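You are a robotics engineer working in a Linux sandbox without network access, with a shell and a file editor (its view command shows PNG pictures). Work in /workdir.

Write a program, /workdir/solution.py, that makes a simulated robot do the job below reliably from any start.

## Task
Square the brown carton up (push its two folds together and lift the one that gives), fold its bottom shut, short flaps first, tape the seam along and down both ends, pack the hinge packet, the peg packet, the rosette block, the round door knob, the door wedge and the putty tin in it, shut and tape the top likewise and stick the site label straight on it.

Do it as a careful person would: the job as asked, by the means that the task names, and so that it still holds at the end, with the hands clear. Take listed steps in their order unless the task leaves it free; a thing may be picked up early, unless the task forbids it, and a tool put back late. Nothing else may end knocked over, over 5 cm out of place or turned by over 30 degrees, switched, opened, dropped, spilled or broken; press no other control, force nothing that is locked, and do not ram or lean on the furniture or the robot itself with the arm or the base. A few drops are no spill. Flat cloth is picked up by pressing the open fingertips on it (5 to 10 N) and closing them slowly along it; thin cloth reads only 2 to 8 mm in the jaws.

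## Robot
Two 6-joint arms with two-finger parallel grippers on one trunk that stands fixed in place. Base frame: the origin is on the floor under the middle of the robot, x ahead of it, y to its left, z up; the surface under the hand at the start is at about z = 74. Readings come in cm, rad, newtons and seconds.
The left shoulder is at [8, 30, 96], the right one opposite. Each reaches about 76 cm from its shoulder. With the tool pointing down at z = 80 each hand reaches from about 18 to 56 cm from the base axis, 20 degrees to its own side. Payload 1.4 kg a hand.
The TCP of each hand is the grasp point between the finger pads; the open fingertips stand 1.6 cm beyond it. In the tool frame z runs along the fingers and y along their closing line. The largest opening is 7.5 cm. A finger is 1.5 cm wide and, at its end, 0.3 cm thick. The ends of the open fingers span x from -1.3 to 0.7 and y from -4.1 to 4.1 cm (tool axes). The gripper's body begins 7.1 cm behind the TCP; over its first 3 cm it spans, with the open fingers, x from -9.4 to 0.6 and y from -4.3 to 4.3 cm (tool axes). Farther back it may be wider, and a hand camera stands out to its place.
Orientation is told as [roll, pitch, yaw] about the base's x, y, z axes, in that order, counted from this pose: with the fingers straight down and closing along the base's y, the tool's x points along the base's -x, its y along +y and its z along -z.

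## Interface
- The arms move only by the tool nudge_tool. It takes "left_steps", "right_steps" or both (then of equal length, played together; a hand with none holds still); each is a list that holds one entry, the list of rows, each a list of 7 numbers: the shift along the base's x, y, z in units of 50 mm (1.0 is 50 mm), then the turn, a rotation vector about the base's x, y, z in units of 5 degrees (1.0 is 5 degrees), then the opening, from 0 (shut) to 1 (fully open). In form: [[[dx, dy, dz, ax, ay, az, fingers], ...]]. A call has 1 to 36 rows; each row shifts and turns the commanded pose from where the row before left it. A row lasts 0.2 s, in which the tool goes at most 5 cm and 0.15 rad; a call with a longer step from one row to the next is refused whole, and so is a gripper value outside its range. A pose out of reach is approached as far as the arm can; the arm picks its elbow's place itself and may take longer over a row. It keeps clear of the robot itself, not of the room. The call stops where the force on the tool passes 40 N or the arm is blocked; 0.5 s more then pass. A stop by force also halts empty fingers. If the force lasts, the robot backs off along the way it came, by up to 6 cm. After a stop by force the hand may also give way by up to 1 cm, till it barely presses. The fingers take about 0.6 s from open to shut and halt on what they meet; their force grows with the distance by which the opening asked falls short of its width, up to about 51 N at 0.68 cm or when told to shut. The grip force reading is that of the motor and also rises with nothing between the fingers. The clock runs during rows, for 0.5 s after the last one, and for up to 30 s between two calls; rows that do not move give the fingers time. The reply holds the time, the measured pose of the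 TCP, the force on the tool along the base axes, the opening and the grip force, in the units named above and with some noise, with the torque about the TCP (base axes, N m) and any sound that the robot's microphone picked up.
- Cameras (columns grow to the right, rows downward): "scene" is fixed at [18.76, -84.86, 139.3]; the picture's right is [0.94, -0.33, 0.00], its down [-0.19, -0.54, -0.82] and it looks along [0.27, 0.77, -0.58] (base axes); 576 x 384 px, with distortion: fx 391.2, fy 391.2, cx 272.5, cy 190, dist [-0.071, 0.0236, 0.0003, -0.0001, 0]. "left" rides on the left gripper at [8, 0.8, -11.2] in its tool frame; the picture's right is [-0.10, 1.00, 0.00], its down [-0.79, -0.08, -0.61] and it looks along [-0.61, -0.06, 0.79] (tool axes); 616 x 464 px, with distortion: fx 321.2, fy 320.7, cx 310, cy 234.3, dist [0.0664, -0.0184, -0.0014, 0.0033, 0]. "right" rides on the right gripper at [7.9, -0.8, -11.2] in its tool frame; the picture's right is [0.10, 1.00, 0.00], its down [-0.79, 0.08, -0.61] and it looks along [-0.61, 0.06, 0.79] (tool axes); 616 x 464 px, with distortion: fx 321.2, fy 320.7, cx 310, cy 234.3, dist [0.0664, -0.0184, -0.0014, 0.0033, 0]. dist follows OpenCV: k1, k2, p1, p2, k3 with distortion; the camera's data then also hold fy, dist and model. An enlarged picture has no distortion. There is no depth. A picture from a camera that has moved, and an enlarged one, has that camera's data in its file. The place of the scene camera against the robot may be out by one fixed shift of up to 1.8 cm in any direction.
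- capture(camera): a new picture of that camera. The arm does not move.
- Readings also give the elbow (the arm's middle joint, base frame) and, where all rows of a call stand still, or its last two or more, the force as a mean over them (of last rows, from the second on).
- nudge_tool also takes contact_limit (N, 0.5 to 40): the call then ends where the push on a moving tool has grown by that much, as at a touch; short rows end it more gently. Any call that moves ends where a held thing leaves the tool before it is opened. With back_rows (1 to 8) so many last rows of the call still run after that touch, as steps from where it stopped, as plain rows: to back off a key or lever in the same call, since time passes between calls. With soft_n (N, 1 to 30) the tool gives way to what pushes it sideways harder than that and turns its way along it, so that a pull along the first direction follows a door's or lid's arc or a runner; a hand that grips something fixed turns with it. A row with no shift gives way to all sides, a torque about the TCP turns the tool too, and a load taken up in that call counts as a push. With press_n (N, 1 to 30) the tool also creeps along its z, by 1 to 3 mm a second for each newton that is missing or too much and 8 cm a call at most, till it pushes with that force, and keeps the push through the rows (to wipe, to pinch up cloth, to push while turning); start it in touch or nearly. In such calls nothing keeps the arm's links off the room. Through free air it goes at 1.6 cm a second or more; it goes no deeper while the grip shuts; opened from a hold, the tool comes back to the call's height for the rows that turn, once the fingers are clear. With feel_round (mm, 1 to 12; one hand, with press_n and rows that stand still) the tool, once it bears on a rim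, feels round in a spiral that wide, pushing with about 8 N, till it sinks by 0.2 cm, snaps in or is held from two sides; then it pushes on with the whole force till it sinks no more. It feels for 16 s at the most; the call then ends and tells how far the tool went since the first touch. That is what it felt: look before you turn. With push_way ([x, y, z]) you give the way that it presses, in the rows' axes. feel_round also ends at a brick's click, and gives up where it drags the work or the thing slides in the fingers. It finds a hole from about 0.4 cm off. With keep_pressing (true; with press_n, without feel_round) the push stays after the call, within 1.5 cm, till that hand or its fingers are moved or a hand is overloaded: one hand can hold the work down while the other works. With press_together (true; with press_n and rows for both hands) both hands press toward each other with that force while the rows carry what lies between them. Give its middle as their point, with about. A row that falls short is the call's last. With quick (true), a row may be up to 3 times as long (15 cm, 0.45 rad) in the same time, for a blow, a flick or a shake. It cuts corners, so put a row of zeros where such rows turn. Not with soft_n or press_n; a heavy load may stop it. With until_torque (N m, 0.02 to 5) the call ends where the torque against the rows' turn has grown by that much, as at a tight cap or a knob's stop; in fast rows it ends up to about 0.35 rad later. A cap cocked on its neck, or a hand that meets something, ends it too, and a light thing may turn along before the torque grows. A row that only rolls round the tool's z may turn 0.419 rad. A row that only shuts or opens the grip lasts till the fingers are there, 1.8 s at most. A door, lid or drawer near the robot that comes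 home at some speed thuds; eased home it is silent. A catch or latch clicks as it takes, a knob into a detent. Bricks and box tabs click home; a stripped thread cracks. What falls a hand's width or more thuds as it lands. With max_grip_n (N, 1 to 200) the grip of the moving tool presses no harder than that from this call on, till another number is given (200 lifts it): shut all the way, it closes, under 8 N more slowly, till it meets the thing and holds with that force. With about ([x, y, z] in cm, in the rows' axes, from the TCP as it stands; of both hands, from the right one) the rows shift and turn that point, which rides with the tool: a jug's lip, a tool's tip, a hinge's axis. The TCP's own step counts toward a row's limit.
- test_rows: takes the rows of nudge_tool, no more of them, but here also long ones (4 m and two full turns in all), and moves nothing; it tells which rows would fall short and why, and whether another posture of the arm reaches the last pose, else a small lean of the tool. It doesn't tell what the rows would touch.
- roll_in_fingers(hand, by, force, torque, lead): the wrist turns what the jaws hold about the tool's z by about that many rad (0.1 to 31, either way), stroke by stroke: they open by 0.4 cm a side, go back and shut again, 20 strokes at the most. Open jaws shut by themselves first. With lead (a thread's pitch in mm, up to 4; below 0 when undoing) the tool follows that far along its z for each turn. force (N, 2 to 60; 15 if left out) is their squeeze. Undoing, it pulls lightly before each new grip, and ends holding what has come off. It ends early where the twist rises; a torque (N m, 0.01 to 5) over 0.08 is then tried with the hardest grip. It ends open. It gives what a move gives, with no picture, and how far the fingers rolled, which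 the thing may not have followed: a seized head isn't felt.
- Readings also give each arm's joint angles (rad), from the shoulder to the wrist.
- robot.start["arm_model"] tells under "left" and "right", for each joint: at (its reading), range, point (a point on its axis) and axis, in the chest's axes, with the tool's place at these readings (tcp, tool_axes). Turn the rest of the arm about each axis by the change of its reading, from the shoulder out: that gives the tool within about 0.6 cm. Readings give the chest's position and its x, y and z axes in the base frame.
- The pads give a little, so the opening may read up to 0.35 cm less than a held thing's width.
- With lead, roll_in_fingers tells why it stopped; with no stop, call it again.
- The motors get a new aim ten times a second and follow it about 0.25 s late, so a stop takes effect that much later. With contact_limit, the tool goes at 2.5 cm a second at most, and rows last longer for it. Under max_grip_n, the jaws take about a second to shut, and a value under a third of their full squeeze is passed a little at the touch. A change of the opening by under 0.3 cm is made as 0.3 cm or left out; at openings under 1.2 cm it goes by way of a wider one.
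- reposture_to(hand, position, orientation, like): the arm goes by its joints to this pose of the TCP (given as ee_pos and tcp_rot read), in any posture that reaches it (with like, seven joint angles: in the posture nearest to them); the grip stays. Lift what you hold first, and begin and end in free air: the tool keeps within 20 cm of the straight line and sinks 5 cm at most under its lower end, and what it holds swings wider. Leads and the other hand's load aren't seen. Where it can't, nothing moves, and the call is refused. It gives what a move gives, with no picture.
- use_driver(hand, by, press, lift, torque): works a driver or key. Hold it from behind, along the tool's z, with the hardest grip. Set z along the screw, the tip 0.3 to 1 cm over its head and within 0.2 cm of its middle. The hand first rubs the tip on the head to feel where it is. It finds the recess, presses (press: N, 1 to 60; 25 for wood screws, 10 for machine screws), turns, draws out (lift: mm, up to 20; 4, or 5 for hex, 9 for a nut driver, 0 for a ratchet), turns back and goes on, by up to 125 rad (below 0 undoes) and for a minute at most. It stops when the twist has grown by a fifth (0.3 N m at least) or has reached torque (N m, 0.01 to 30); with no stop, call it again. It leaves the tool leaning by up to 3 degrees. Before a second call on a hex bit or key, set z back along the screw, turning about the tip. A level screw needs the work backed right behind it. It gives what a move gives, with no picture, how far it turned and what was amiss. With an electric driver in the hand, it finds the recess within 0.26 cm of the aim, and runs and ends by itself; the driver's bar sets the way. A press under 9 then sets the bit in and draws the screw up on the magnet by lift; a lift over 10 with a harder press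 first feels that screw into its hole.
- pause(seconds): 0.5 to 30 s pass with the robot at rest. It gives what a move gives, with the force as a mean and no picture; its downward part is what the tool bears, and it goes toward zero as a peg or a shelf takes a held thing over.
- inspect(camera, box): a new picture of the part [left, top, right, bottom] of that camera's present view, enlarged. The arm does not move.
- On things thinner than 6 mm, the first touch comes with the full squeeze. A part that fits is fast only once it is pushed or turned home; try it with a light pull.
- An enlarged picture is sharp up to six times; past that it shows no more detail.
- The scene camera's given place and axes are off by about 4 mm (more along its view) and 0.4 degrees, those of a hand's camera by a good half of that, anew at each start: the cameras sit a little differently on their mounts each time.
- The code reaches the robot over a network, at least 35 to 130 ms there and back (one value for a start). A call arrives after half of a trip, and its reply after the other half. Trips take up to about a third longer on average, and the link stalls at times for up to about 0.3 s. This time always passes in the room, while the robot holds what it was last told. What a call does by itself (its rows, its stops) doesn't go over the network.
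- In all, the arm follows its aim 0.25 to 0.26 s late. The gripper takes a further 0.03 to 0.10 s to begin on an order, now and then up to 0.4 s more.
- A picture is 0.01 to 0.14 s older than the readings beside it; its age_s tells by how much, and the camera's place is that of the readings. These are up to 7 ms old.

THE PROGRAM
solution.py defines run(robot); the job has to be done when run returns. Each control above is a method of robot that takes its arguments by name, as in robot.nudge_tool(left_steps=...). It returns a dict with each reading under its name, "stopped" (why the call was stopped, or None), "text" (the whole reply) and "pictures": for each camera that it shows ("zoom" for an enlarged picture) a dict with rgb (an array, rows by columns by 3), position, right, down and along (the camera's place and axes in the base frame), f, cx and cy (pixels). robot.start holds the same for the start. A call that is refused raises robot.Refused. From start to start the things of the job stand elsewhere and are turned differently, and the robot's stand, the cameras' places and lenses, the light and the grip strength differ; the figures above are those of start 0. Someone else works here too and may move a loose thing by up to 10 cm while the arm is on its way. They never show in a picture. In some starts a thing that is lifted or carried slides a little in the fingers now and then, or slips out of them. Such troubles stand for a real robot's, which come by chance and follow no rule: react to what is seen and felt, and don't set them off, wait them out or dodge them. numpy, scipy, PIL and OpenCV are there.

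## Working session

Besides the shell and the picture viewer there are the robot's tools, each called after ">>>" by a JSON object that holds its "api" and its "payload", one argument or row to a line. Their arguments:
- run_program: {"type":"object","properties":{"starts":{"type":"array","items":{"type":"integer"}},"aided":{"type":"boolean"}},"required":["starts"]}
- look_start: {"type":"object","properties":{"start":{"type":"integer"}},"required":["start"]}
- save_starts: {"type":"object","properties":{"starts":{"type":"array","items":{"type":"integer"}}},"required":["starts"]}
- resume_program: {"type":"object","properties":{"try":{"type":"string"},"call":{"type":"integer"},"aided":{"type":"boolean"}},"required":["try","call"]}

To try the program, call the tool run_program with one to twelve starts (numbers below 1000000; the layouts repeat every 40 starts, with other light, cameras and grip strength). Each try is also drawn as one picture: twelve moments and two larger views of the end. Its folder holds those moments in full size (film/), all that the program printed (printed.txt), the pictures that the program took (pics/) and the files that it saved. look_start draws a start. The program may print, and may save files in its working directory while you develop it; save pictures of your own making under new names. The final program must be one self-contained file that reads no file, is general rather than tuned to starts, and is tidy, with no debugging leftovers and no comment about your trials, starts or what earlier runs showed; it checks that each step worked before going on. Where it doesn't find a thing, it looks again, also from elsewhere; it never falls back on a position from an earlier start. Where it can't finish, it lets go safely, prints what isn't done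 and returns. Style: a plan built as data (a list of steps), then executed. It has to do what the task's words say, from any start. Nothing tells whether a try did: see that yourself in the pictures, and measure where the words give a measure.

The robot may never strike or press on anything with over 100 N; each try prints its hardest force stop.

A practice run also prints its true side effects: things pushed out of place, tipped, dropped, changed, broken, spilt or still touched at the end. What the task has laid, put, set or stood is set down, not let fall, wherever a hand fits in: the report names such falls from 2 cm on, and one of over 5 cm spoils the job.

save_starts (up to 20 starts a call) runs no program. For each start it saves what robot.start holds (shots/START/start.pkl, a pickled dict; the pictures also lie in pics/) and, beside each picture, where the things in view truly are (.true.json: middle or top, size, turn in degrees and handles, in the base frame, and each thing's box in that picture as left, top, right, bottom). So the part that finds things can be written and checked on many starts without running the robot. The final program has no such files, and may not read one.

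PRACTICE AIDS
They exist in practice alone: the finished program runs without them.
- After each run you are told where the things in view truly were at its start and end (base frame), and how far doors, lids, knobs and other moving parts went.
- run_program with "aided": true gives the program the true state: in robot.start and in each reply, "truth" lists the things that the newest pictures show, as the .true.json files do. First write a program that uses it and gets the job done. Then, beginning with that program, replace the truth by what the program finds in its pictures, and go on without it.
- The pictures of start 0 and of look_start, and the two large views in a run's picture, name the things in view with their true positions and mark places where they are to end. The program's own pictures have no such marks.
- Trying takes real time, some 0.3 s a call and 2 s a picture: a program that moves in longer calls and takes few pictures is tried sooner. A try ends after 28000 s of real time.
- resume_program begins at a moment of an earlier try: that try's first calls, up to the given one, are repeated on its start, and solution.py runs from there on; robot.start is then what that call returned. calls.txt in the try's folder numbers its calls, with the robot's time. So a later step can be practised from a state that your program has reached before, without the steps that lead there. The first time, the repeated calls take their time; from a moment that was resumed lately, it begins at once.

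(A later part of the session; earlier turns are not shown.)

```bash
cd /workdir; cat src/a_base.py src/b_calib.py
```

```text
"""Makes up a flat carton, packs it, tapes it shut and labels it, with two arms.

Lengths are in cm, angles in degrees (joint angles in rad), forces in N; all in the base frame.
"""
import re
from contextlib import suppress
from functools import cache

import cv2
import numpy as np
from scipy.sparse import coo_matrix
from scipy.sparse.csgraph import connected_components
from scipy.spatial.distance import cdist
from scipy.spatial.transform import Rotation

TABLE = 74.0
HANDS = ('left', 'right')
SIDE = {'left': 1.0, 'right': -1.0}
X, Y, Z = np.eye(3)
NONE = np.zeros(3)
DOWN = np.diag([-1.0, 1.0, -1.0])


class Trouble(Exception):
    """A step did not give what it should."""


class Doubt(Trouble):
    """A result does not look right, but the rest of the job can go on."""


class Shifted(Trouble):
    """A thing does not lie as the plan for it had assumed; nothing has been touched yet."""


def require(condition, message, kind=Trouble):
    if not condition:
        raise kind(message)


# ---------------------------------------------------------------- geometry

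def vec(*values):
    return np.array(values, float)


def norm(v):
    return np.linalg.norm(v, axis=-1)


def unit(v):
    return np.asarray(v, float) / norm(v)


def sin(degrees):
    return np.sin(np.radians(degrees))


def cos(degrees):
    return np.cos(np.radians(degrees))


def wrap(degrees, period=360):
    return (degrees + period / 2) % period - period / 2


def heading(v):
    return np.degrees(np.arctan2(v[1], v[0]))


def level(p, z):
    return vec(p[0], p[1], z)


def spin(v):
    """Rotation matrix of a rotation vector."""
    return cv2.Rodrigues(np.asarray(v, float))[0]


def rotvec(R):
    return Rotation.from_matrix(R).as_rotvec()


def turn(axis, degrees):
    return spin(unit(axis) * np.radians(degrees))


def rpy(roll=0.0, pitch=0.0, yaw=0.0):
    """Tool axes, counted from fingers down; a negative pitch points them ahead."""
    return turn(Z, yaw) @ turn(Y, pitch) @ turn(X, roll) @ DOWN


def frame(z, y):
    x = unit(np.cross(y, z))
    return np.column_stack([x, np.cross(unit(z), x), unit(z)])


def tip(p, R):
    """The TCP for fingertips at p."""
    return p - 1.6 * R[:, 2]


# ---------------------------------------------------------------- the arms

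LIMITS = np.array([[-2.58, 3.01], [-1.53, 2.05], [0.04, 3.05], [-1.53, 1.53], [0.04, 3.10], [-2.05, 2.05]])
STIFFNESS = vec(80, 80, 80, 11, 10, 10)
SLACK = vec(0.007, 0.020, 0.017, 0.017, 0.013, 0.013)
WRIST = vec(4.4, 0, 16.63)


def chain(hand, q):
    """Tool position and axes, and each joint's point and axis, at the joint angles q."""
    s = SIDE[hand]
    axes = [-s * Z, Y, Y, Y, s * X, s * Z]
    links = [vec(6, 30 * s, 96), 2 * X, 26.4 * Z, vec(24.5, 0, 6.0), -7.4 * Z, NONE]
    p, R, points, ways = NONE, np.eye(3), [], []
    for link, axis, angle in zip(links, axes, q - vec(0, 0, 1, 1, 1, 0) * np.pi / 2):
        p = p + R @ link
        points.append(p)
        ways.append(R @ axis)
        R = R @ spin(axis * angle)
    R = R @ DOWN
    return p + R @ WRIST, R, np.array(points), np.array(ways)


def joints(hand, p, R):
    """Joint angles for a tool pose, and their least distance from a limit (below 0: out of reach)."""
    s = SIDE[hand]
    w = p - R @ WRIST - vec(6, 30 * s, 96)
    azimuth = np.arctan2(w[1], w[0])
    L = spin(-azimuth * Z) @ R
    side = np.arcsin(np.clip(L[1, 2], -1, 1))
    pitch = (np.arctan2(-L[2, 2], L[0, 2]) + 2.0) % (2 * np.pi) - 2.0
    M = (spin((pitch - np.pi / 2) * Y) @ spin(side * X)).T @ L @ DOWN
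    r, h = np.hypot(w[0], w[1]) - 2 - 7.4 * np.cos(pitch), w[2] + 7.4 * np.sin(pitch)
    d, upper, lower = np.hypot(r, h), 26.4, np.hypot(24.5, 6.0)
    bend = np.arccos(np.clip((d * d - upper ** 2 - lower ** 2) / (2 * upper * lower), -1, 1))
    shoulder = np.arctan2(r, h) - np.arctan2(lower * np.sin(bend), upper + lower * np.cos(bend))
    elbow = bend + np.arctan2(6.0, 24.5)
    q = vec(-s * azimuth, shoulder, elbow, pitch - shoulder - elbow + np.pi / 2, np.pi / 2 + s * side,
            s * np.arctan2(M[1, 0], M[0, 0]))
    return q, min(np.min(q - LIMITS[:, 0]), np.min(LIMITS[:, 1] - q), (upper + lower - d) / 5)


def read_pose(reading, hand):
    return np.array(reading[hand + '_ee_pos']), rpy(*np.degrees(reading[hand + '_tcp_rot']))


class Arm:
    """One arm: where it is meant to be, and the command that brings its soft joints there."""

    def __init__(self, hand, reading):
        self.hand = hand
        self.offset, self.mount, self.table = np.zeros(6), np.zeros(6), None
        self.grip = min(1.0, reading[hand + '_opening'] / 7.5)
        self.read(reading)
        self.sent, self.astray = self.read_at, False
        self.restart()
        self.hold(None)

    def hold(self, name, spheres=(), load=(0.0, NONE), point=1.2 * Z):
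        """Notes what the hand holds: the spheres that fill it, its weight and middle, and its work point, in tool axes."""
        self.holds, self.width, self.load, self.point = name, self.opening, load, point
        self.held = np.reshape(spheres, (-1, 4))

    def has_lost(self, text):
        return self.holds and (f'({self.hand} hand): the held thing left' in text or self.opening < self.width / 2 - 0.05)

    def read(self, reading):
        self.read_at = read_pose(reading, self.hand)
        self.opening = reading[self.hand + '_opening']

    def restart(self):
        self.aim, self.way, self.bias, self.push = self.pose(), np.zeros(6), np.zeros(6), NONE

    def angles(self):
        return joints(self.hand, *self.read_at)[0] + self.offset

    def pose(self):
        return chain(self.hand, self.angles())[:2]

    def tips(self):
        p, R = self.pose()
        return p + 1.6 * R[:, 2]

    def idle(self):
        """The opening for a way through free air."""
        return 0 if self.holds else 1

    def levers(self, q, point):
        p, R, points, axes = chain(self.hand, q)
        return np.cross(axes, p + R @ point - points) / 100

    def felt(self):
        """The hand's push on its work, from how far the joints trail their command."""
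        q = self.angles()
        lag = joints(self.hand, *self.sent)[0] + self.offset - q - SLACK * self.way
        torque = STIFFNESS * lag - self.levers(q, self.load[1])[:, 2] * self.load[0]
        weight = 1 / (STIFFNESS * SLACK + 0.2)
        return np.linalg.lstsq(self.levers(q, self.point) * weight[:, None], torque * weight, rcond=None)[0]

    def command(self, q, push):
        """The pose to ask for; where a joint meets its limit, the others keep the work point in place."""
        torque = self.levers(q, self.point) @ push + self.levers(q, self.load[1])[:, 2] * self.load[0]
        wish = q - self.offset + SLACK * self.way + self.bias + torque / STIFFNESS
        held = np.clip(wish, LIMITS[:, 0], LIMITS[:, 1])
        if np.any(held != wish):
            levers = self.levers(q, self.point).T
            held[:3] += np.linalg.lstsq(levers[:, :3], levers @ (wish - held), rcond=0.08)[0]
        return chain(self.hand, held)[:2]


def swing(hand, start, end, lift=0.0):
    """Waypoints from one pose to another, evenly through the joints."""
    q0, q1 = joints(hand, *start)[0], joints(hand, *end)[0]
    count = int(np.abs(q1 - q0).max() / 0.12) + 1
    way = []
    for share in np.arange(1, count + 1) / count:
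        p, R = chain(hand, q0 + (q1 - q0) * share)[:2]
        way.append((p + Z * lift * np.sin(np.pi * share), R))
    return way


def finely(poses, stages):
    """The stages, with as many between them as keep every row within the robot's longest step."""
    fine = []
    for stage in stages:
        steps = [(p - p0, rotvec(R @ R0.T)) for (p0, R0, *_), (p, R, _) in zip(poses, stage)]
        count = max(int(max(norm(shift) / 4.9, norm(angle) / 0.147)) + 1 for shift, angle in steps)
        fine += [[(p - shift * rest, spin(-angle * rest) @ R, opening) for (p, R, opening), (shift, angle) in zip(stage, steps)]
                 for rest in np.arange(count)[::-1] / count]
        poses = stage
    return fine


def rows_of(start, goals):
    return [np.r_[(p - p0) / 5, np.degrees(rotvec(R @ R0.T)) / 5, opening].tolist()
            for (p0, R0, *_), (p, R, opening) in zip([start, *goals], goals)]


class Bot:
    """The robot, with its readings and pictures put right by what the survey has found."""

    def __init__(self, robot):
        self.robot = robot
        self.arm = {h: Arm(h, robot.start) for h in HANDS}
        self.left, self.right = self.arm['left'], self.arm['right']
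        self.heard = ''
        self.known = {}
        self.things = {}
        self.lost = {}

    def take(self, reply):
        for arm in self.arm.values():
            arm.read(reply)
        self.heard += ''.join(re.findall(r'heard:(.*\w)', reply['text']))
        return reply

    def wait(self, seconds):
        self.take(self.robot.pause(seconds=seconds))

    def send(self, goals):
        """Plays (position, axes, opening) goals for each hand.

        Any stop sets the commands of both hands to their readings. After a harmless one they are taken up again.
        """
        hands, todo, mishaps = list(goals), list(zip(*goals.values())), 0
        while todo:
            arms = [self.arm[h] for h in hands]
            todo = finely([arm.sent for arm in arms], todo)
            size = int(np.ceil(len(todo) / np.ceil(len(todo) / 36)))
            rows = {arm.hand + '_steps': [rows_of(arm.sent, part)] for arm, part in zip(arms, zip(*todo[:size]))}
            reply = self.take(self.robot.nudge_tool(**rows))
            stop, short = reply['stopped'] or '', 'out of reach' in reply['text']
            cut = re.search(r'row (\d+)', stop or reply['text']) if stop or short else None
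            size = min(size, int(cut[1])) if cut else size
            for arm, (p, R, opening) in zip(arms, todo[size - 1]):
                arm.sent, arm.grip = (p, R), opening
                if f'{arm.hand} hand out of reach' in reply['text']:
                    arm.sent, arm.astray = arm.command(arm.angles(), arm.push), True
            if stop:
                still = [arm for arm in self.arm.values() if arm not in arms]
                hands += [arm.hand for arm in still]
                todo = [(*stage, *((*arm.sent, arm.grip) for arm in still)) for stage in todo]
                for arm in self.arm.values():
                    arm.sent = arm.read_at
            emptied = [arm for arm in self.arm.values() if arm.has_lost(reply['text'])]
            mishaps += 3 if stop else bool(cut)
            if emptied or mishaps > 8 or stop and not re.search('left the tool|was blocked;', stop):
                for h in hands:
                    self.arm[h].restart()
                for arm in emptied:
                    self.lose(arm)
                raise Trouble('a move was stopped')
            todo = todo[size - bool(stop):]
            if len(todo) == 1 and '(right hand): the arm was blocked' in stop and self.right.load[0]:
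                last = dict(zip(hands, todo[0]))
                self.set_command(self.right, *last['right'][:2])
                hands, todo = ['left'], [(last['left'],)]

    def set_command(self, arm, p, R):
        """Commands a pose near the present one outright, also where a load makes the arm trail it by far."""
        with suppress(self.robot.Refused):
            angles = Rotation.from_matrix(R @ DOWN).as_euler('xyz')
            self.take(self.robot.reposture_to(hand=arm.hand, position=p.tolist(), orientation=angles.tolist()))
            arm.sent, arm.astray = (p, R), False

    def lose(self, arm):
        """Notes where a thing has slipped out of a hand."""
        name, (p, R) = arm.holds, arm.pose()
        self.lost[name] = p + R @ arm.load[1]
        arm.hold(None)
        raise Trouble(f'the {name} has slipped from the fingers')

    def move(self, left=None, right=None, step=3.0, turn_step=0.11, rest=0, settle=0):
        """Straight legs through waypoints (position, axes, opening, push); None keeps a value."""
        ways = {h: way for h, way in zip(HANDS, (left, right)) if way is not None}
        goals = {h: [] for h in ways}
        now = {h: (*self.arm[h].aim, self.arm[h].grip, self.arm[h].push) for h in ways}
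        q = {h: joints(h, *self.arm[h].aim)[0] for h in ways}
        for k in range(max(len(way) for way in ways.values())):
            given = {h: (*(way[k] if k < len(way) else ()), *[None] * 4) for h, way in ways.items()}
            to = {h: [old if new is None else new for old, new in zip(now[h], given[h])] for h in ways}
            legs = {h: (to[h][0] - now[h][0], rotvec(to[h][1] @ now[h][1].T), to[h][3] - now[h][3]) for h in ways}
            count = max(int(max(norm(shift) / step, norm(angle) / turn_step, norm(push) / 2.5) - 1e-6) + 1
                        for shift, angle, push in legs.values())
            for h, (shift, angle, push) in legs.items():
                arm = self.arm[h]
                for share in np.arange(1, count + 1) / count:
                    ahead = self.solve(h, now[h][0] + shift * share, spin(angle * share) @ now[h][1], to[h][2])
                    arm.way = np.clip(arm.way + (ahead - q[h]) / 0.002, -1, 1)
                    q[h] = ahead
                    goals[h].append((*arm.command(ahead, now[h][3] + push * share), to[h][2]))
            now = to
        for h in ways:
            goals[h] += goals[h][-1:] * rest
            self.arm[h].aim, self.arm[h].push = tuple(now[h][:2]), now[h][3]
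        self.send(goals)
        for _ in range(settle):
            self.settle(ways)

    def regain(self):
        """In free air: gives a hand whose command is no longer known exactly a new one."""
        for arm in self.arm.values():
            if (arm.astray or norm(arm.pose()[0] - arm.aim[0]) > 3) and not norm(arm.push):
                self.set_command(arm, *arm.sent)

    def solve(self, hand, p, R, opening):
        q, margin = joints(hand, p, R)
        require(margin > -0.2, f'the {hand} hand cannot reach {np.round(p)}')
        return q

    def settle(self, hands):
        """Takes out what friction has left between the aim and the readings."""
        goals = {}
        for h in hands:
            arm = self.arm[h]
            p, R = arm.pose()
            if norm(p - arm.aim[0]) > 0.12 or norm(rotvec(R @ arm.aim[1].T)) > 0.02:
                q = joints(h, *arm.aim)[0]
                gap = np.clip(q - arm.angles(), -0.05, 0.05)
                off = np.abs(gap) > 0.0015
                arm.bias = arm.bias + off * gap * np.where(gap * arm.way > 0, 0.9, 0.4)
                arm.way = np.where(off, np.sign(gap), arm.way)
                goals[h] = [(*arm.command(q, arm.push), arm.grip)] * 2
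        if goals:
            self.send(goals)

    def feel_down(self, *hands):
        """Lowers hands that are nearly in touch till they bear lightly on what lies under them."""
        for _ in range(3):
            aims = {h: level(self.arm[h].aim[0], min(self.arm[h].aim[0][2], self.arm[h].pose()[0][2])) for h in hands}
            self.move(**{h: [(p, None, None, -3 * Z)] for h, p in aims.items()}, step=0.4, rest=1)

    def go(self, hand, *way, **options):
        self.move(**{hand: way}, **options)

    def both(self, way_of, **options):
        self.move(*(way_of(h) for h in HANDS), **options)

    def look(self, hand):
        return View(hand, self.robot.capture(camera=hand)['pictures'][hand], self.arm)


# ---------------------------------------------------------------- pictures

FINGER_OUTLINE = np.array([(0, 464), (40, 340), (200, 170), (245, 170), (250, 335), (375, 335), (375, 160),
                           (425, 160), (616, 330), (616, 464)])


class View:
    """A picture from a hand, with the place and axes of its camera."""

    def __init__(self, camera, picture, arms):
        self.camera, self.rgb, self.table = camera, np.ascontiguousarray(picture['rgb']), arms[camera].table
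        self.lens = np.array([[picture['f'], 0, picture['cx']], [0, picture.get('fy', picture['f']), picture['cy']],
                              [0, 0, 1.0]])
        self.distortion = np.array(picture.get('dist', np.zeros(5)), float)
        axes = np.column_stack([picture[k] for k in ('right', 'down', 'along')])
        self.given = (np.array(picture['position'], float), Rotation.from_matrix(axes).as_matrix())
        self.eye, self.axes = self.given
        self.read = joints(camera, *arms[camera].read_at)[0]
        self.arms = {h: (arm.angles(), arm.opening) for h, arm in arms.items()}
        self.free = np.full(self.rgb.shape[:2], 255, np.uint8)
        self.maps = {}
        cv2.fillPoly(self.free, [FINGER_OUTLINE], 0)
        self.correct(arms[camera].offset, arms[camera].mount)
        self.hide_arms()

    def hide_arms(self):
        for hand, (q, opening) in self.arms.items():
            spheres = body(hand, q, opening)
            if hand == self.camera:
                spheres = spheres[np.r_[:2 * len(FINGER) * (opening < 7), -18:0]]
            for ball in spheres:
                ray = ball[:3] - self.eye
                aside = frame(ray, self.axes[:, 0] + 0.01)[:, :2] @ [cos(line(0, 330, 12)), sin(line(0, 330, 12))]
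                rim = self.project(ball[:3] + (ball[3] + 0.5) * aside.T)
                rim = rim[np.isfinite(rim[:, 0])]
                if len(rim) > 2:
                    cv2.fillConvexPoly(self.free, cv2.convexHull(np.int32(rim)), 0)

    def blurred(self, kind, width, pixels):
        """At the pixels: the picture's edges, or its likeness to a paint, blurred over a width."""
        if kind not in self.maps:
            self.maps[kind] = [edge_field(self) if kind == 'edges' else
                               likeness(cv2.GaussianBlur(tones(self.rgb), (0, 0), 1) - self.table, kind) * (self.free > 0)]
            self.maps[kind] += [cv2.pyrDown(self.maps[kind][0])]
            self.maps[kind] += [cv2.pyrDown(self.maps[kind][1])]
        coarse = int(np.clip(np.log2(width / 1.5), 0, 2))
        image = cv2.GaussianBlur(self.maps[kind][coarse], (0, 0), width / 2 ** coarse)
        return cv2.remap(image, np.ascontiguousarray(pixels / 2 ** coarse), None, cv2.INTER_LINEAR)

    def correct(self, offset, mount):
        """Sets the camera right; returns how it shifts and turns with each joint's offset and with its mount."""
        p0, R0 = chain(self.camera, self.read)[:2]
        p, R, points, ways = chain(self.camera, self.read + offset)
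        eye, axes = p + R @ R0.T @ (self.given[0] - p0), R @ R0.T @ self.given[1]
        self.eye, self.axes = eye + axes @ mount[:3], spin(axes @ mount[3:]) @ axes
        return np.hstack([np.vstack([np.cross(ways, eye - points).T, ways.T]), np.kron(np.eye(2), axes)])

    def project(self, points):
        d = (np.asarray(points, float) - self.eye) @ self.axes
        depth = np.where(d[..., 2] > 0.5, d[..., 2], np.nan)
        x, y = d[..., 0] / depth, d[..., 1] / depth
        k1, k2, p1, p2, _ = self.distortion
        r = np.where(x * x + y * y < 2.0, x * x + y * y, np.nan)
        gain = 1 + r * (k1 + r * k2)
        x, y = x * gain + 2 * p1 * x * y + p2 * (r + 2 * x * x), y * gain + p1 * (r + 2 * y * y) + 2 * p2 * x * y
        return np.stack([self.lens[0, 0] * x + self.lens[0, 2], self.lens[1, 1] * y + self.lens[1, 2]], -1)

    def sample(self, image, points):
        """The image's values at a two-dimensional array of points; 0 outside the picture."""
        pixels = np.nan_to_num(self.project(points), nan=-9).astype(np.float32)
        return cv2.remap(image, pixels[..., 0], pixels[..., 1], cv2.INTER_LINEAR)


def sheet(xs, ys, z):
    """A level grid of points; rows run along x."""
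    return np.stack(np.broadcast_arrays(xs[:, None], ys[None, :], float(z)), -1)


# ---------------------------------------------------------------- calibration

OFFSET_SPREAD = np.radians([1.5, 1.0, 1.0, 3.0, 2.0, 2.0])


def features(view, cell=0.1):
    """Distinct spots of a picture, described as they look from straight above."""
    grid = sheet(np.arange(20, 90, cell), np.arange(-65, 70, cell), TABLE + 1.5)
    image = view.sample(cv2.cvtColor(view.rgb, cv2.COLOR_RGB2GRAY), grid)
    valid = cv2.erode((view.sample(view.free, grid) > 250).astype(np.uint8), np.ones((9, 9), np.uint8))
    left, top, width, height = cv2.boundingRect(valid)
    part = np.s_[top:top + height, left:left + width]
    spots, looks = cv2.SIFT_create(1500, contrastThreshold=0.015).detectAndCompute(image[part], valid[part])
    if len(spots) < 2:
        return None
    places = grid[top, left] + np.array([s.pt for s in spots]) @ np.array([Y, X]) * cell
    rays = (places - view.eye) @ view.axes
    return dict(places=places, looks=looks, rays=rays[:, :2] / rays[:, 2:], angles=np.array([s.angle for s in spots]))


def matches(a, b):
    """Index pairs of the spots that two pictures share."""
    cost = (a['looks'] ** 2).sum(1)[:, None] + (b['looks'] ** 2).sum(1) - 2 * a['looks'] @ b['looks'].T
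    cost[np.abs(wrap(a['angles'][:, None] - b['angles'])) > 25] = 1e6
    cost[cdist(a['places'], b['places']) > 9] = 1e6
    two = np.argpartition(cost, 1, axis=1)[:, :2]
    i, j = np.arange(len(two)), two[:, 0]
    good = (cost[i, j] < 0.6 * cost[i, two[:, 1]]) & (cost[i, j] < 260 ** 2) & (cost.argmin(0)[j] == i)
    pairs = np.column_stack([i, j])[good]
    if len(pairs) >= 8:
        _, fits = cv2.findHomography(a['places'][pairs[:, 0], :2], b['places'][pairs[:, 1], :2], cv2.RANSAC, 1.2)
        if fits is not None and fits.sum() >= 8:
            return pairs[fits.ravel() > 0]
    return pairs[:0]


def tracks(views):
    """For each sighting of a spot that several pictures share: picture, spot, ray and first guess of its place."""
    found = [(k, f) for k, f in enumerate(map(features, views)) if f]
    starts = np.cumsum([0] + [len(f['rays']) for _, f in found])
    links = np.vstack([matches(found[a][1], found[b][1]) + starts[[a, b]] for a in range(len(found)) for b in range(a)])
    spot = connected_components(coo_matrix((np.ones(len(links)), links.T), (starts[-1],) * 2), directed=False)[1]
    picture = np.repeat([k for k, _ in found], np.diff(starts))
    count = np.bincount(spot)
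    once = np.bincount(np.unique(spot * len(views) + picture) // len(views)) == count
    use = ((count > 1) & once)[spot]
    rays, places = (np.vstack([f[key] for _, f in found])[use] for key in ('rays', 'places'))
    return picture[use], np.unique(spot[use], return_inverse=True)[1], rays, places


def summed(index, values):
    total = np.zeros((index.max() + 1, *values.shape[1:]))
    np.add.at(total, index, values)
    return total


def adjust(views):
    """The joints' offsets and the cameras' mounts with which all pictures agree best (bundle adjustment).

    Each hand picture also gets a little play of its own, for the backlash of the joints.
    """
    picture, spot, rays, places = tracks(views)
    slots = np.array([12 * HANDS.index(view.camera) for view in views])
    spread = np.r_[np.tile(np.r_[OFFSET_SPREAD, 0.15, 0.15, 0.4, [0.003] * 3], 2), np.tile([0.05] * 3 + [0.0025] * 3, len(views))]
    points = summed(spot, places) / np.bincount(spot)[:, None]
    x = np.zeros(len(spread))
    play = x[24:].reshape(-1, 6)
    for round_ in range(30):
        moves = np.zeros((len(views), 6, len(x)))
        for k, (view, slot) in enumerate(zip(views, slots)):
            moves[k, :, slot:slot + 12] = view.correct(x[slot:slot + 6], x[slot + 6:slot + 12] + play[k])
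            moves[k, :, 24 + 6 * k:30 + 6 * k] = moves[k, :, slot + 6:slot + 12]
        eyes, axes = np.array([v.eye for v in views])[picture], np.array([v.axes for v in views])[picture]
        away = points[spot] - eyes
        seen = np.einsum('kij,ki->kj', axes, away)
        miss = (seen[:, :2] / seen[:, 2:] - rays) * 320
        weight = 1 / (1 + (norm(miss) / max(0.8, 20 * 0.7 ** round_)) ** 2)
        by_point = axes.transpose(0, 2, 1)[:, :2] - (seen[:, :2] / seen[:, 2:])[:, :, None] * axes[:, None, :, 2]
        by_point *= (320 / seen[:, 2:])[:, :, None]
        by_x = np.concatenate([-by_point, np.cross(by_point, away[:, None])], 2) @ moves[picture]
        weighted = (by_point * weight[:, None, None]).transpose(0, 2, 1)
        firm, pull, mixed = (summed(spot, weighted @ m) for m in (by_point, miss[:, :, None], by_x))
        firm[:, 2, 2] += max(1e-4, 0.3 * 0.5 ** round_)
        give = np.linalg.inv(firm + 1e-5 * np.eye(3))
        root = np.repeat(np.sqrt(weight), 2)
        flat, shared = by_x.reshape(-1, len(x)) * root[:, None], mixed.reshape(-1, len(x)).T
        normal = flat.T @ flat - shared @ (give @ mixed).reshape(-1, len(x)) + np.diag(spread ** -2)
        slope = flat.T @ (miss.ravel() * root) - shared @ (give @ pull).ravel() + x * spread ** -2
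        change = -np.linalg.solve(normal, slope)
        points -= (give @ (pull + (mixed @ change)[..., None]))[..., 0]
        x += change
    agreeing = np.bincount(slots[picture][norm(miss) < 1.5] // 12, minlength=2)
    return x[:24].reshape(2, 2, 6), agreeing.min()


SURVEY = [(25, 30, 65, 70, 105, 35), (25, -10, 100, 70, 85, 75), (-25, 15, 115, 65, 45, 95), (10, 10, 125, 10, 55, 75),
          (25, 35, 85, 70, 125, -65), (-20, 25, 60, 75, 85, -90), (20, 20, 75, 75, 75, -70),
          (25, -15, 120, 55, 80, -95), (-20, -5, 125, 40, 90, -45), (-40, 10, 80, 65, 85, -25), (-45, -5, 95, 82, 90, -45)]
REST = (-25, -15, 115, 65, 90, -20)
ASIDE = (-50, -15, 115, 65, 90, -20)


def posture(hand, degrees):
    return chain(hand, np.radians(degrees))[:2]


def to_posture(bot, degrees, opening=1.0):
    bot.both(lambda h: [(*pose, opening) for pose in swing(h, bot.arm[h].aim, posture(h, degrees), 3)],
             step=4.5, turn_step=0.14, rest=1)


def calibrate(bot):
    """Looks over the table from many postures and finds from the pictures what the readings are off by."""
    views = []
    to_posture(bot, REST)
    for degrees in SURVEY:
        to_posture(bot, degrees)
        views += [bot.look(h) for h in HANDS]
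    found, agreeing = adjust(views)
    require(agreeing > 150, 'the pictures of the table do not fit together')
    for arm, (offset, mount) in zip(bot.arm.values(), found):
        own = [view for view in views if view.camera == arm.hand]
        arm.offset, arm.mount, arm.table = offset, mount, table_tones(own)
        arm.aim = arm.pose()
        for view in own:
            view.table = arm.table
    bot.known['survey'] = views
    to_posture(bot, REST)
```

```bash
cd /workdir; cat src/c_room.py src/d_fit.py
```

```text
# ---------------------------------------------------------------- the things and the room between them

LONG, SHORT, WALL, FLAP, CARD = 12.0, 8.5, 5.05, 8.4, 0.35
ITEMS = {'hinge packet': (8.0, 4.8, 2.8), 'peg packet': (7.5, 4.5, 3.4), 'rosette block': (5.6, 5.6, 2.4),
         'round door knob': (4.8, 4.8, 3.9), 'door wedge': (8.4, 3.6, 3.0), 'putty tin': (5.4, 5.4, 3.4)}
TURNS = {'hinge packet': 180, 'peg packet': 180, 'rosette block': 90, 'round door knob': 0, 'door wedge': 360, 'putty tin': 0}
SIZES = {**ITEMS, 'gun': (30.7, 12.5, 5.8), 'feeder': (15.2, 12.0, 7.5)}


def prism(corners, foot, top, paint):
    """The faces and edges of an upright prism; `top` may give each corner a height of its own."""
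    low, high = (np.column_stack([corners, np.broadcast_to(z, len(corners))]) for z in (foot, top))
    n, after = len(corners), np.roll(np.arange(len(corners)), -1)
    faces = [*np.stack([low, low[after], high[after], high], 1)] + [high[[i, i + 1, n - 2 - i, n - 1 - i]] for i in range(n // 2 - 1)]
    edges = [np.stack(ends, 1) for ends in [(low, low[after]), (high, high[after])] + [(low, high)] * (n == 4)]
    return np.array(faces), np.vstack(edges), [paint] * len(faces)


def slab(x0, x1, width, foot, top, paint, y=0.0):
    return prism([(x, y + s * width / 2) for x, s in ((x0, -1), (x0, 1), (x1, 1), (x1, -1))], foot, top, paint)


def drum(radius, foot, top, paint, x=0.0, y=0.0):
    return prism([(x + radius * cos(a), y + radius * sin(a)) for a in range(0, 360, 30)], foot, top, paint)


SHAPES = {
    'hinge packet': [slab(-4, 4, 4.8, 0, 2.8, 'blue')],
    'peg packet': [slab(-3.75, 3.75, 4.5, 0, 3.4, 'green')],
    'rosette block': [slab(-2.8, 2.8, 5.6, 0, 2.0, 'mahogany')],
    'round door knob': [drum(2.2, 0, 0.4, 'black'), drum(2.42, 2.4, 3.2, 'black')],
    'door wedge': [slab(-4.2, 4.2, 3.6, 0, [3.4, 3.4, 0.3, 0.3], 'pine')],
    'putty tin': [drum(2.74, 0, 3.4, 'red')],
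    'gun': [slab(-15.35, -3, 3.0, 1.7, 4.1, 'blue', -1.7), drum(5.5, 0.5, 5.3, 'orange', 3.4, 0.8),
            drum(3.7, 5.3, 5.4, 'blue', 3.4, 0.8), drum(1.2, 0.4, 5.4, None, 14.15, -5.05)],
    'feeder': [slab(-4.4, 7.6, 11.8, 0, 7.3, None), slab(-6.7, 4.7, 7.6, 7.5, 7.51, 'white')],
}


class Thing:
    """An upright block of the given size, by default standing on the table."""

    def __init__(self, size, place, yaw=0.0, foot=TABLE, name=None):
        self.size, self.yaw, self.name = np.array(size, float), yaw, name
        self.centre = level(place, foot + size[2] / 2)

    @property
    def axes(self):
        return turn(Z, self.yaw)

    @property
    def foot(self):
        return self.centre[2] - self.size[2] / 2

    def block(self):
        return self

    def distance(self, points):
        beyond = np.abs((points - self.centre) @ self.axes) - self.size / 2
        return norm(np.maximum(beyond, 0)) + np.minimum(beyond.max(-1), 0)

    def varied(self, change):
        """Shifted along x and y, turned and, with a fourth figure, raised by so many millimetres."""
        return Thing(self.size, self.centre + vec(*change[:2], 0), wrap(self.yaw + change[2]), self.foot + sum(change[3:4]) / 10, self.name)

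    def shape(self):
        faces, edges, paints = (np.concatenate(part) for part in zip(*SHAPES[self.name]))
        origin = level(self.centre, self.foot)
        return origin + faces @ self.axes.T, origin + edges @ self.axes.T, paints


class Carton:
    """The carton as twelve panels. Its own x runs along the short walls, y along the long ones, z to the upper end.

    A pitch of -90 lays that end toward the robot; a skew of -90 folds the walls flat.
    Flap angles (0 open, 90 shut) are those of the left, right, near and far flap.
    """

    def __init__(self, place, yaw, pitch=0.0, skew=0.0, upper=(0, 0, 0, 0), lower=(0, 0, 0, 0)):
        self.place, self.yaw, self.pitch, self.skew = level(place, TABLE), yaw, pitch, skew
        self.upper, self.lower = np.array(upper, float), np.array(lower, float)

    def but(self, **changes):
        return Carton(**{**vars(self), **changes})

    @property
    def axes(self):
        return turn(Z, self.yaw) @ turn(Y, self.pitch)

    @property
    def centre(self):
        return self.place + Z * (CARD / 2 - (self.own_panels() @ self.axes[2]).min())

    def own_panels(self):
        short = vec(cos(self.skew), sin(self.skew), 0)
        walls = [(s * LONG * Y, short, SHORT, s * np.cross(short, Z), WALL - 0.2) for s in (1, -1)]
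        walls += [(s * SHORT * short, Y, LONG, -s * X, WALL + 0.15) for s in (-1, 1)]
        walls = [(mid - inward * CARD / 2, along, half, inward, hinge) for mid, along, half, inward, hinge in walls]
        panels = [[mid + along * half * i + Z * hinge * j for i, j in ((-1, -1), (1, -1), (1, 1), (-1, 1))]
                  for mid, along, half, _, hinge in walls]
        for end, angles in ((Z, self.upper), (-Z, self.lower)):
            for (mid, along, half, inward, hinge), angle in zip(walls, angles):
                flap = FLAP * (end * cos(angle) + inward * sin(angle))
                panels.append([mid + end * hinge + along * (half - 0.3) * i + flap * j
                               for i, j in ((-1, 0), (1, 0), (1, 1), (-1, 1))])
        return np.array(panels)

    def panels(self):
        return self.centre + self.own_panels() @ self.axes.T

    def varied(self, change):
        return self.but(place=self.place + vec(*change[:2], 0), yaw=self.yaw + change[2],
                        skew=max(-88.0, self.skew + change[3]), upper=np.minimum(self.upper + change[4:8], [170, 170, 91, 91]))

    def shape(self):
        panels = self.panels()
        normals = np.cross(panels[:, 1] - panels[:, 0], panels[:, 3] - panels[:, 0])[:, None]
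        faces = np.vstack([panels + side * normals / norm(normals)[..., None] for side in (CARD / 2, -CARD / 2)])
        return faces, np.stack([faces, np.roll(faces, -1, 1)], 2).reshape(-1, 2, 3), np.array(['card'] * 24)

    def block(self):
        corners = (self.panels().reshape(-1, 3) - self.place) @ turn(Z, self.yaw)
        low, high = corners.min(0) - CARD / 2, corners.max(0) + CARD / 2
        return Thing(high - low, self.place + turn(Z, self.yaw) @ (low + high) / 2, self.yaw)


PLATFORM = Thing((29, 91, 10.2), (2.5, 0), foot=76)
FINGER = np.array([(0.4, -1.3), (-0.4, -1.3), (0.3, 0), (-1.5, 0), (0.1, 1.3), (-2.6, 1.3), (-0.2, 2.6), (-3.9, 2.6),
                   (-0.4, 4.2), (-3, 4.2), (-5.7, 4.2), (-8.3, 5.2)])
PALM = np.array([(x, y, -7, 1.8) for x in (-1, -4.4, -7.8) for y in (-2.7, 0, 2.7)]
                + [(-4.4, 0, z, 3.1) for z in (-10.5, -13.5, -16.6)]
                + [(8, 0, -11.2, 1.8), (5, 0, -11, 0.8), (2, 0, -11, 0.8)])


def line(a, b, count):
    return np.linspace(a, b, count)


def balls(points, radius):
    return np.column_stack([points, np.broadcast_to(radius, len(points))])


def moved(spheres, p, R):
    return balls(p + spheres[:, :3] @ R.T, spheres[:, 3])


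def body(hand, q, opening):
    """Spheres (centre and radius) that fill an arm with its hand."""
    p, R, points, axes = chain(hand, q)
    radius = 0.3 + 0.15 * (FINGER[:, 1] + 1.3)
    fingers = [np.column_stack([FINGER[:, 0], s * (opening / 2 + radius - 0.15), -FINGER[:, 1], radius]) for s in (1, -1)]
    motor = SIDE[hand] * axes[4] * 7.2
    return np.vstack([moved(np.vstack([*fingers, PALM]), p, R), balls(line(points[4], points[4] + motor, 3), 3.1),
                      balls(line(points[3], points[3] + motor, 2), 3.3), balls(line(points[3], points[2], 7), 4.3),
                      balls(line(points[2], points[1], 6), 5.0)])


def gap(a, b):
    return (cdist(a[:, :3], b[:, :3]) - a[:, 3:] - b[:, 3]).min()


def room(spheres, blocks):
    return min((block.distance(spheres[:, :3]) - spheres[:, 3]).min() for block in blocks)


class Limb:
    """The other arm, as something to keep clear of."""

    def __init__(self, arm):
        self.spheres = np.vstack([body(arm.hand, joints(arm.hand, *arm.aim)[0], 7.5 * arm.grip), moved(arm.held, *arm.aim)])

    def distance(self, points):
        return (cdist(points, self.spheres[:, :3]) - self.spheres[:, 3]).min(1)


def blocks_of(bot, *but):
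    return [thing.block() for name, thing in bot.things.items() if name not in but]


def clearance(bot, hand, pose, opening, blocks, least=0.0):
    """How far the arm and what it holds keep from the blocks, the table and the platform; below 0 out of reach."""
    q, margin = joints(hand, *pose)
    if margin < least:
        return 30 * margin - 5
    spheres = body(hand, q, opening)
    plain = room(spheres[:-3], [PLATFORM])
    spheres = np.vstack([spheres, moved(bot.arm[hand].held, *pose)])
    return min(plain, room(spheres, blocks or [PLATFORM]), (spheres[:, 2] - spheres[:, 3]).min() - TABLE + 1.5)


def ways_between(hand, start, end):
    """Ways from pose to pose: through the joints, then over rising heights, then by postures off to the side."""
    for height in (0, 86, 92, 98, 104, 110):
        rise, fall = ([(q, R) for q in line(p, level(p, max(p[2], height)), int(max(height - p[2], 0) / 3) + 1)]
                      for p, R in (start, end))
        rise, fall = ([part[0]] + [pose for pose in part[1:] if joints(hand, *pose)[1] > 0] for part in (rise, fall))
        yield rise[1:] + swing(hand, rise[-1], fall[-1]) + fall[-2::-1]
    chance, ends = np.random.default_rng(0), np.array([joints(hand, *pose)[0] for pose in (start, end)])
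    for spread in line(0.15, 0.5, 120):
        q = chance.dirichlet((1, 1)) @ ends + spread * chance.normal(size=6)
        by = chain(hand, np.clip(q, LIMITS[:, 0] + 0.1, LIMITS[:, 1] - 0.1))[:2]
        yield swing(hand, start, by) + swing(hand, by, end)


def route(bot, hand, end, opening, blocks):
    """The first way to a pose that keeps clear of all things; at its ends it may be as near as they are."""
    start = bot.arm[hand].aim
    width = 7.5 * max(opening, bot.arm[hand].grip)
    least = min(0.01, reach(hand, (start, end))) - 0.01
    ends = [(pose[0], clearance(bot, hand, pose, width, blocks, least)) for pose in (start, end)]
    best = (-np.inf, None)
    for way in ways_between(hand, start, end):
        spare = np.inf
        for pose in way:
            asked = min(2.5, *(free - 0.3 + 0.25 * norm(pose[0] - p) for p, free in ends))
            spare = min(spare, clearance(bot, hand, pose, width, blocks, least) - asked)
            if spare < best[0]:
                break
        if spare > best[0] + 0.2 or spare >= 0:
            best = spare, way
        if spare >= 0:
            break
    require(best[0] > -3, f'no free way for the {hand} hand')
    return [(*pose, opening) for pose in best[1]]


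def travel(bot, **goals):
    """Takes hands through free air to (position, axes, opening); one after the other where they would meet."""
    def least_gap(stages):
        at = {h: bot.arm[h].aim for h in HANDS}
        gaps = []
        for stage in stages:
            for k in range(max(map(len, stage.values()))):
                at.update({h: way[min(k, len(way) - 1)][:2] for h, way in stage.items()})
                gaps.append(gap(*(body(h, joints(h, *at[h])[0], 7.5) for h in HANDS)))
        return min(min(gaps), 3.0)

    for arm in [bot.arm[h] for h in HANDS if h not in goals and not norm(bot.arm[h].push) and not bot.arm[h].holds]:
        if any(room(body(h, joints(h, *goal[:2])[0], 7.5), [Limb(arm)]) < 2 for h, goal in goals.items()):
            goals[arm.hand] = *posture(arm.hand, ASIDE), 1
    blocks = blocks_of(bot) + [Limb(bot.arm[h]) for h in HANDS if h not in goals]
    ways = {h: route(bot, h, goal[:2], goal[2], blocks) for h, goal in goals.items()}
    singly = [{h: way} for h, way in ways.items()]
    stages = max(([ways], singly, singly[::-1]), key=least_gap)
    if len(goals) == 2 and least_gap(stages) < 1:
        for hand, other, goal in (('right', bot.left, (*posture('right', ASIDE), goals['right'][2])),
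                                  ('left', bot.right, goals['left']), ('right', bot.left, goals['right'])):
            bot.go(hand, *route(bot, hand, goal[:2], goal[2], blocks + [Limb(other)]), step=4.5, turn_step=0.14)
    else:
        for stage in stages:
            bot.move(**stage, step=4.5, turn_step=0.14)
    bot.regain()


def eyeing(target, bearing, slope, distance):
    """The tool pose whose camera sees a point beside the fingers, looking along a bearing and down a slope."""
    out = -turn(Z, bearing) @ X
    R = end_on(out, 90 - slope - 20)
    return target + distance * (out * cos(slope) + Z * sin(slope)) - R @ vec(8, 0, -11.2), R


def end_on(out, lean):
    """Tool axes for a hand that leans toward `out` and closes across it, with its camera on that side."""
    return frame(-Z * cos(lean) - out * sin(lean), np.cross(out, Z))


def against(edge, way, R, depth):
    """The TCP at which shut fingers, pushing along `way` with their tips `depth` below a level edge, touch it."""
    h = np.linspace(-1.6, 4.6, 63)
    back = np.interp(h, [-1.6, 0, 2.5, 3.8, 4.6], [-0.6, -2, -4.5, -6.5, -9.4])
    rims = np.vstack([np.column_stack([x, s * (0.79 + 0.305 * h), -h]) for x in (back, 0.59 - 0.07 * h) for s in (1, -1)])
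    rims = rims @ R.T
    height, along = rims[:, 2].min() + depth, np.cross(Z, way)
    return edge - Z * height - way * (rims[rims[:, 2] <= height] @ way).max() - along * (1.2 * R[:, 2] @ along)


# ---------------------------------------------------------------- fitting shapes to pictures

# Each paint: its tones less those of the table, then how much its brightness, strength and hue may differ.
PAINTS = {'table': (-0.1, 0.001, 0, 0.45, 0.06, 0.07), 'card': (0.0, 0.092, -0.168, 1.1, 0.135, 0.06),
          'blue': (-0.15, -0.35, 0.45, 1.0, 0.35, 0.2), 'green': (-0.3, -0.42, -0.23, 1.0, 0.3, 0.17),
          'mahogany': (-0.15, 0.28, -0.18, 0.9, 0.17, 0.075), 'orange': (-0.25, 0.29, -0.59, 1.0, 0.32, 0.125),
          'pine': (0.35, 0.09, -0.21, 0.75, 0.135, 0.06), 'red': (-0.2, 0.72, -0.1, 1.0, 0.52, 0.16),
          'black': (-0.85, 0.01, 0.02, 0.5, 0.12, 0.12), 'white': (0.75, -0.06, 0.05, 0.35, 0.18, 0.13)}


def tones(rgb):
    """Brightness, redness and blueness of each pixel, on a scale of logarithms."""
    r, g, b = np.moveaxis(np.log(np.asarray(rgb, np.float32) + 6), -1, 0)
    return np.stack([(r + g + b) / 3, r - g, b - g], -1)


def edge_field(view):
    """Each edge of a picture as a thin line of vectors that tell its strength and twice its direction."""
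    image = cv2.GaussianBlur(tones(view.rgb) * np.float32([1, 2, 2]), (0, 0), 1.2)
    dx, dy = (np.int16(cv2.Sobel(image, -1, *order) * 500) for order in ((1, 0), (0, 1)))
    gx, gy = dx.astype(np.float32), dy.astype(np.float32)
    field = np.stack([(gy * gy - gx * gx).sum(-1), (-2 * gx * gy).sum(-1)], -1)
    faint = max(130.0, 2.5 * np.sqrt(np.median(norm(field)[view.free > 0])))
    lines = (cv2.Canny(dx, dy, 0.4 * faint, 0.6 * faint, L2gradient=True) > 0) & (view.free > 0)
    return np.float32(field / (norm(field) + faint ** 2)[..., None] * lines[..., None])


def likeness(tone, paint):
    """From -1 to 1: how well tones, counted from those of the table, suit a paint."""
    middle, leeway = np.reshape(PAINTS[paint], (2, 3))
    off = (tone - np.float32(middle)) @ np.float32(turn(X, heading(middle[1:])) / leeway)
    return 2 / (1 + (off ** 2).sum(-1) ** 2) - 1


def first_hit(eye, points, faces):
    """How far toward each point the line of sight gets before it meets a face (1: at the point)."""
    rays, sides = points - eye, np.cross(faces - eye, np.roll(faces, -1, 1) - eye)
    within = (rays @ sides.reshape(-1, 3).T).reshape(len(rays), -1, 4)
    normals = np.cross(faces[:, 2] - faces[:, 0], faces[:, 3] - faces[:, 1])
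    share = ((faces[:, 0] - eye) * normals).sum(-1) / (rays @ normals.T + 1e-9)
    return np.where(((within >= 0).all(-1) | (within <= 0).all(-1)) & (share > 0), share, np.inf).min(-1)


class Probe:
    """Short strokes on the edges of a thing and spots on its faces, with which pictures are tested for it."""

    def __init__(self, thing):
        faces, edges, paints = thing.shape()
        self.step = np.clip(norm(edges[:, 1] - edges[:, 0]).sum() / 300, 0.8, 2.0)
        counts = np.ceil(norm(edges[:, 1] - edges[:, 0]) / self.step).astype(int)
        self.edge = np.repeat(np.arange(len(edges)), counts)
        self.share = np.concatenate([(np.arange(n) + 0.5) / n for n in counts])[:, None]
        shares = (0.12, 0.5, 0.88) if len(faces) < 25 else (0.25, 0.75)
        self.blend = np.array([((1 - u) * (1 - v), u * (1 - v), u * v, (1 - u) * v) for u in shares for v in shares])
        self.paints = np.repeat(paints, len(self.blend))
        self.length = (norm(edges[:, 1] - edges[:, 0]) / np.maximum(counts, 1))[self.edge]

    def points(self, thing):
        """The middles of the strokes, a point a little along each, and the spots."""
        faces, edges, _ = thing.shape()
        a, b = edges[self.edge].transpose(1, 0, 2)
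        middles = a + (b - a) * self.share
        return np.vstack([middles, middles + (b - a) * 0.02, (self.blend @ faces).reshape(-1, 3)])

    def weights(self, thing, view, others):
        """How much each stroke and spot counts in a picture, and which strokes lie on the thing's outline."""
        faces, n = thing.shape()[0], len(self.edge)
        points = self.points(thing)
        rays = points - view.eye
        shown = first_hit(view.eye, points, np.vstack([faces, *others])) > 1 - 0.1 / norm(rays)
        shown &= view.sample(view.free, points[None])[0] > 0
        across = np.cross(points[n:2 * n] - points[:n], rays[:n])
        seen = norm(across) / (norm(points[n:2 * n] - points[:n]) * norm(rays[:n]) + 1e-9)
        across *= 0.5 / (norm(across)[:, None] + 1e-9)
        outline = np.any([np.isinf(first_hit(view.eye, points[:n] + s * across, faces)) for s in (1, -1)], 0)
        normals = np.repeat(np.cross(faces[:, 2] - faces[:, 0], faces[:, 3] - faces[:, 1]), len(self.blend), 0)
        area = np.abs((normals * rays[2 * n:]).sum(-1)) / norm(rays[2 * n:])
        return shown[:n] * seen * self.length * np.where(outline, 1, 0.6), shown[2 * n:] * area * self.paints.astype(bool), outline

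    def test(self, view, points, blur, strokes, spots):
        """For many placings of the points: how well each chosen stroke meets an edge and each spot its paint."""
        n, width = len(self.edge), max(0.9, blur * view.lens[0, 0] / norm(points[0].mean(0) - view.eye))
        parts = np.array_split(points[:, np.r_[strokes, strokes + n, spots + 2 * n]], len(points) // 40)
        pixels = np.nan_to_num(np.vstack([np.float32(view.project(part)) for part in parts]), nan=-99)
        at, along, spot = np.split(pixels, [len(strokes), 2 * len(strokes)], 1)
        way = (along - at).view(np.complex64)[..., 0] ** 2
        field = view.blurred('edges', width, at) * 2.5 * width
        met = np.clip((field[..., 0] * way.real + field[..., 1] * way.imag) / (np.abs(way) + 1e-12), -0.3, 1)
        suited = np.zeros(spot.shape[:2])
        for paint in set(self.paints[spots]):
            suited[:, self.paints[spots] == paint] = view.blurred(paint, width, spot[:, self.paints[spots] == paint])
        return met, suited


def merit_of(edges, paint, length, dull):
    """Above 0 where a long enough outline shows as edges and the faces show in their paint."""
    return min(edges - 0.22, (paint - dull) / 2, (length - 8) / 40, 0.06) + 0.1 * (edges + paint - 1)


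def fit(thing, views, spread, others=(), paint=1.0):
    """Shifts, turns and bends a thing, by about the given spreads, till it best suits the pictures; returns it with its merit."""
    probe, chance, spread = Probe(thing), np.random.default_rng(1), np.r_[spread, np.zeros(8 - len(spread))]
    free, others = np.flatnonzero(spread), [other.shape()[0] for other in others]
    dull = 0.3 if isinstance(thing, Carton) and thing.skew > -80 else 0.45
    crowd = chance.normal(size=(2000, 8)) * spread * chance.choice([0.2, 0.5, 1], (2000, 1))
    best = crowd[0] = np.zeros(8)
    for blur in np.geomspace(np.clip(spread[0] / 3, 0.6, 1.6), 0.1, 13):
        now, change = thing.varied(best), crowd - best
        base = probe.points(now)
        terms, ways, unit_ = [np.ones(len(crowd))], [base], np.zeros(8)
        for k in free:
            if k < 2:
                terms, ways, unit_[k] = terms + [change[:, k]], ways + [0 * base + np.eye(3)[k]], 1
            else:
                half, whole = (probe.points(now.varied(np.eye(8)[k] * angle)) - base for angle in (20, 40))
                sine, bow = np.tensordot(np.linalg.inv([[sin(a), 1 - cos(a)] for a in (20, 40)]), [half, whole], 1)
                terms, ways = terms + [sin(change[:, k]), 1 - cos(change[:, k])], ways + [sine, bow]
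                unit_[k] = 90 / max(norm(sine).max(), 2.0)
        points = np.tensordot(np.float32(terms).T, np.float32(ways), 1)
        edges, faces, totals = np.zeros((len(crowd), 2)), np.zeros(len(crowd)), np.full(3, 1e-6)
        for view in views:
            on_edges, on_faces, outline = probe.weights(now, view, others)
            strokes, spots = np.flatnonzero(on_edges), np.flatnonzero(on_faces * paint)
            if len(strokes):
                met, suited = probe.test(view, points, blur, strokes, spots)
                weights = np.column_stack([on_edges, on_edges * outline])[strokes]
                edges, faces, totals = edges + met @ weights, faces + suited @ on_faces[spots], totals + [*weights.sum(0), on_faces.sum()]
        score = edges[:, 0] / totals[0] + paint * faces / totals[2] - 0.004 * ((crowd[:, free] / spread[free]) ** 2).sum(1)
        order = np.argsort(-score)
        best, merit = crowd[order[0]], merit_of(edges[order[0], 1] / totals[1], (1 + faces[order[0]] / totals[2]) / 2, totals[1], dull)
        steps = chance.normal(size=(300, 8)) * (chance.random((300, 8)) < 0.55) * unit_ * blur * chance.choice([0.3, 0.8, 2], (300, 1))
        steps[:, 4:] += chance.normal(size=(300, 4)) * spread[4:] * (chance.random((300, 4)) < 0.08)
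        crowd = np.vstack([crowd[order[:10]], crowd[order[np.int32(chance.exponential(40 * blur, 300)) % 300]] + steps])
    return thing.varied(best), merit
```

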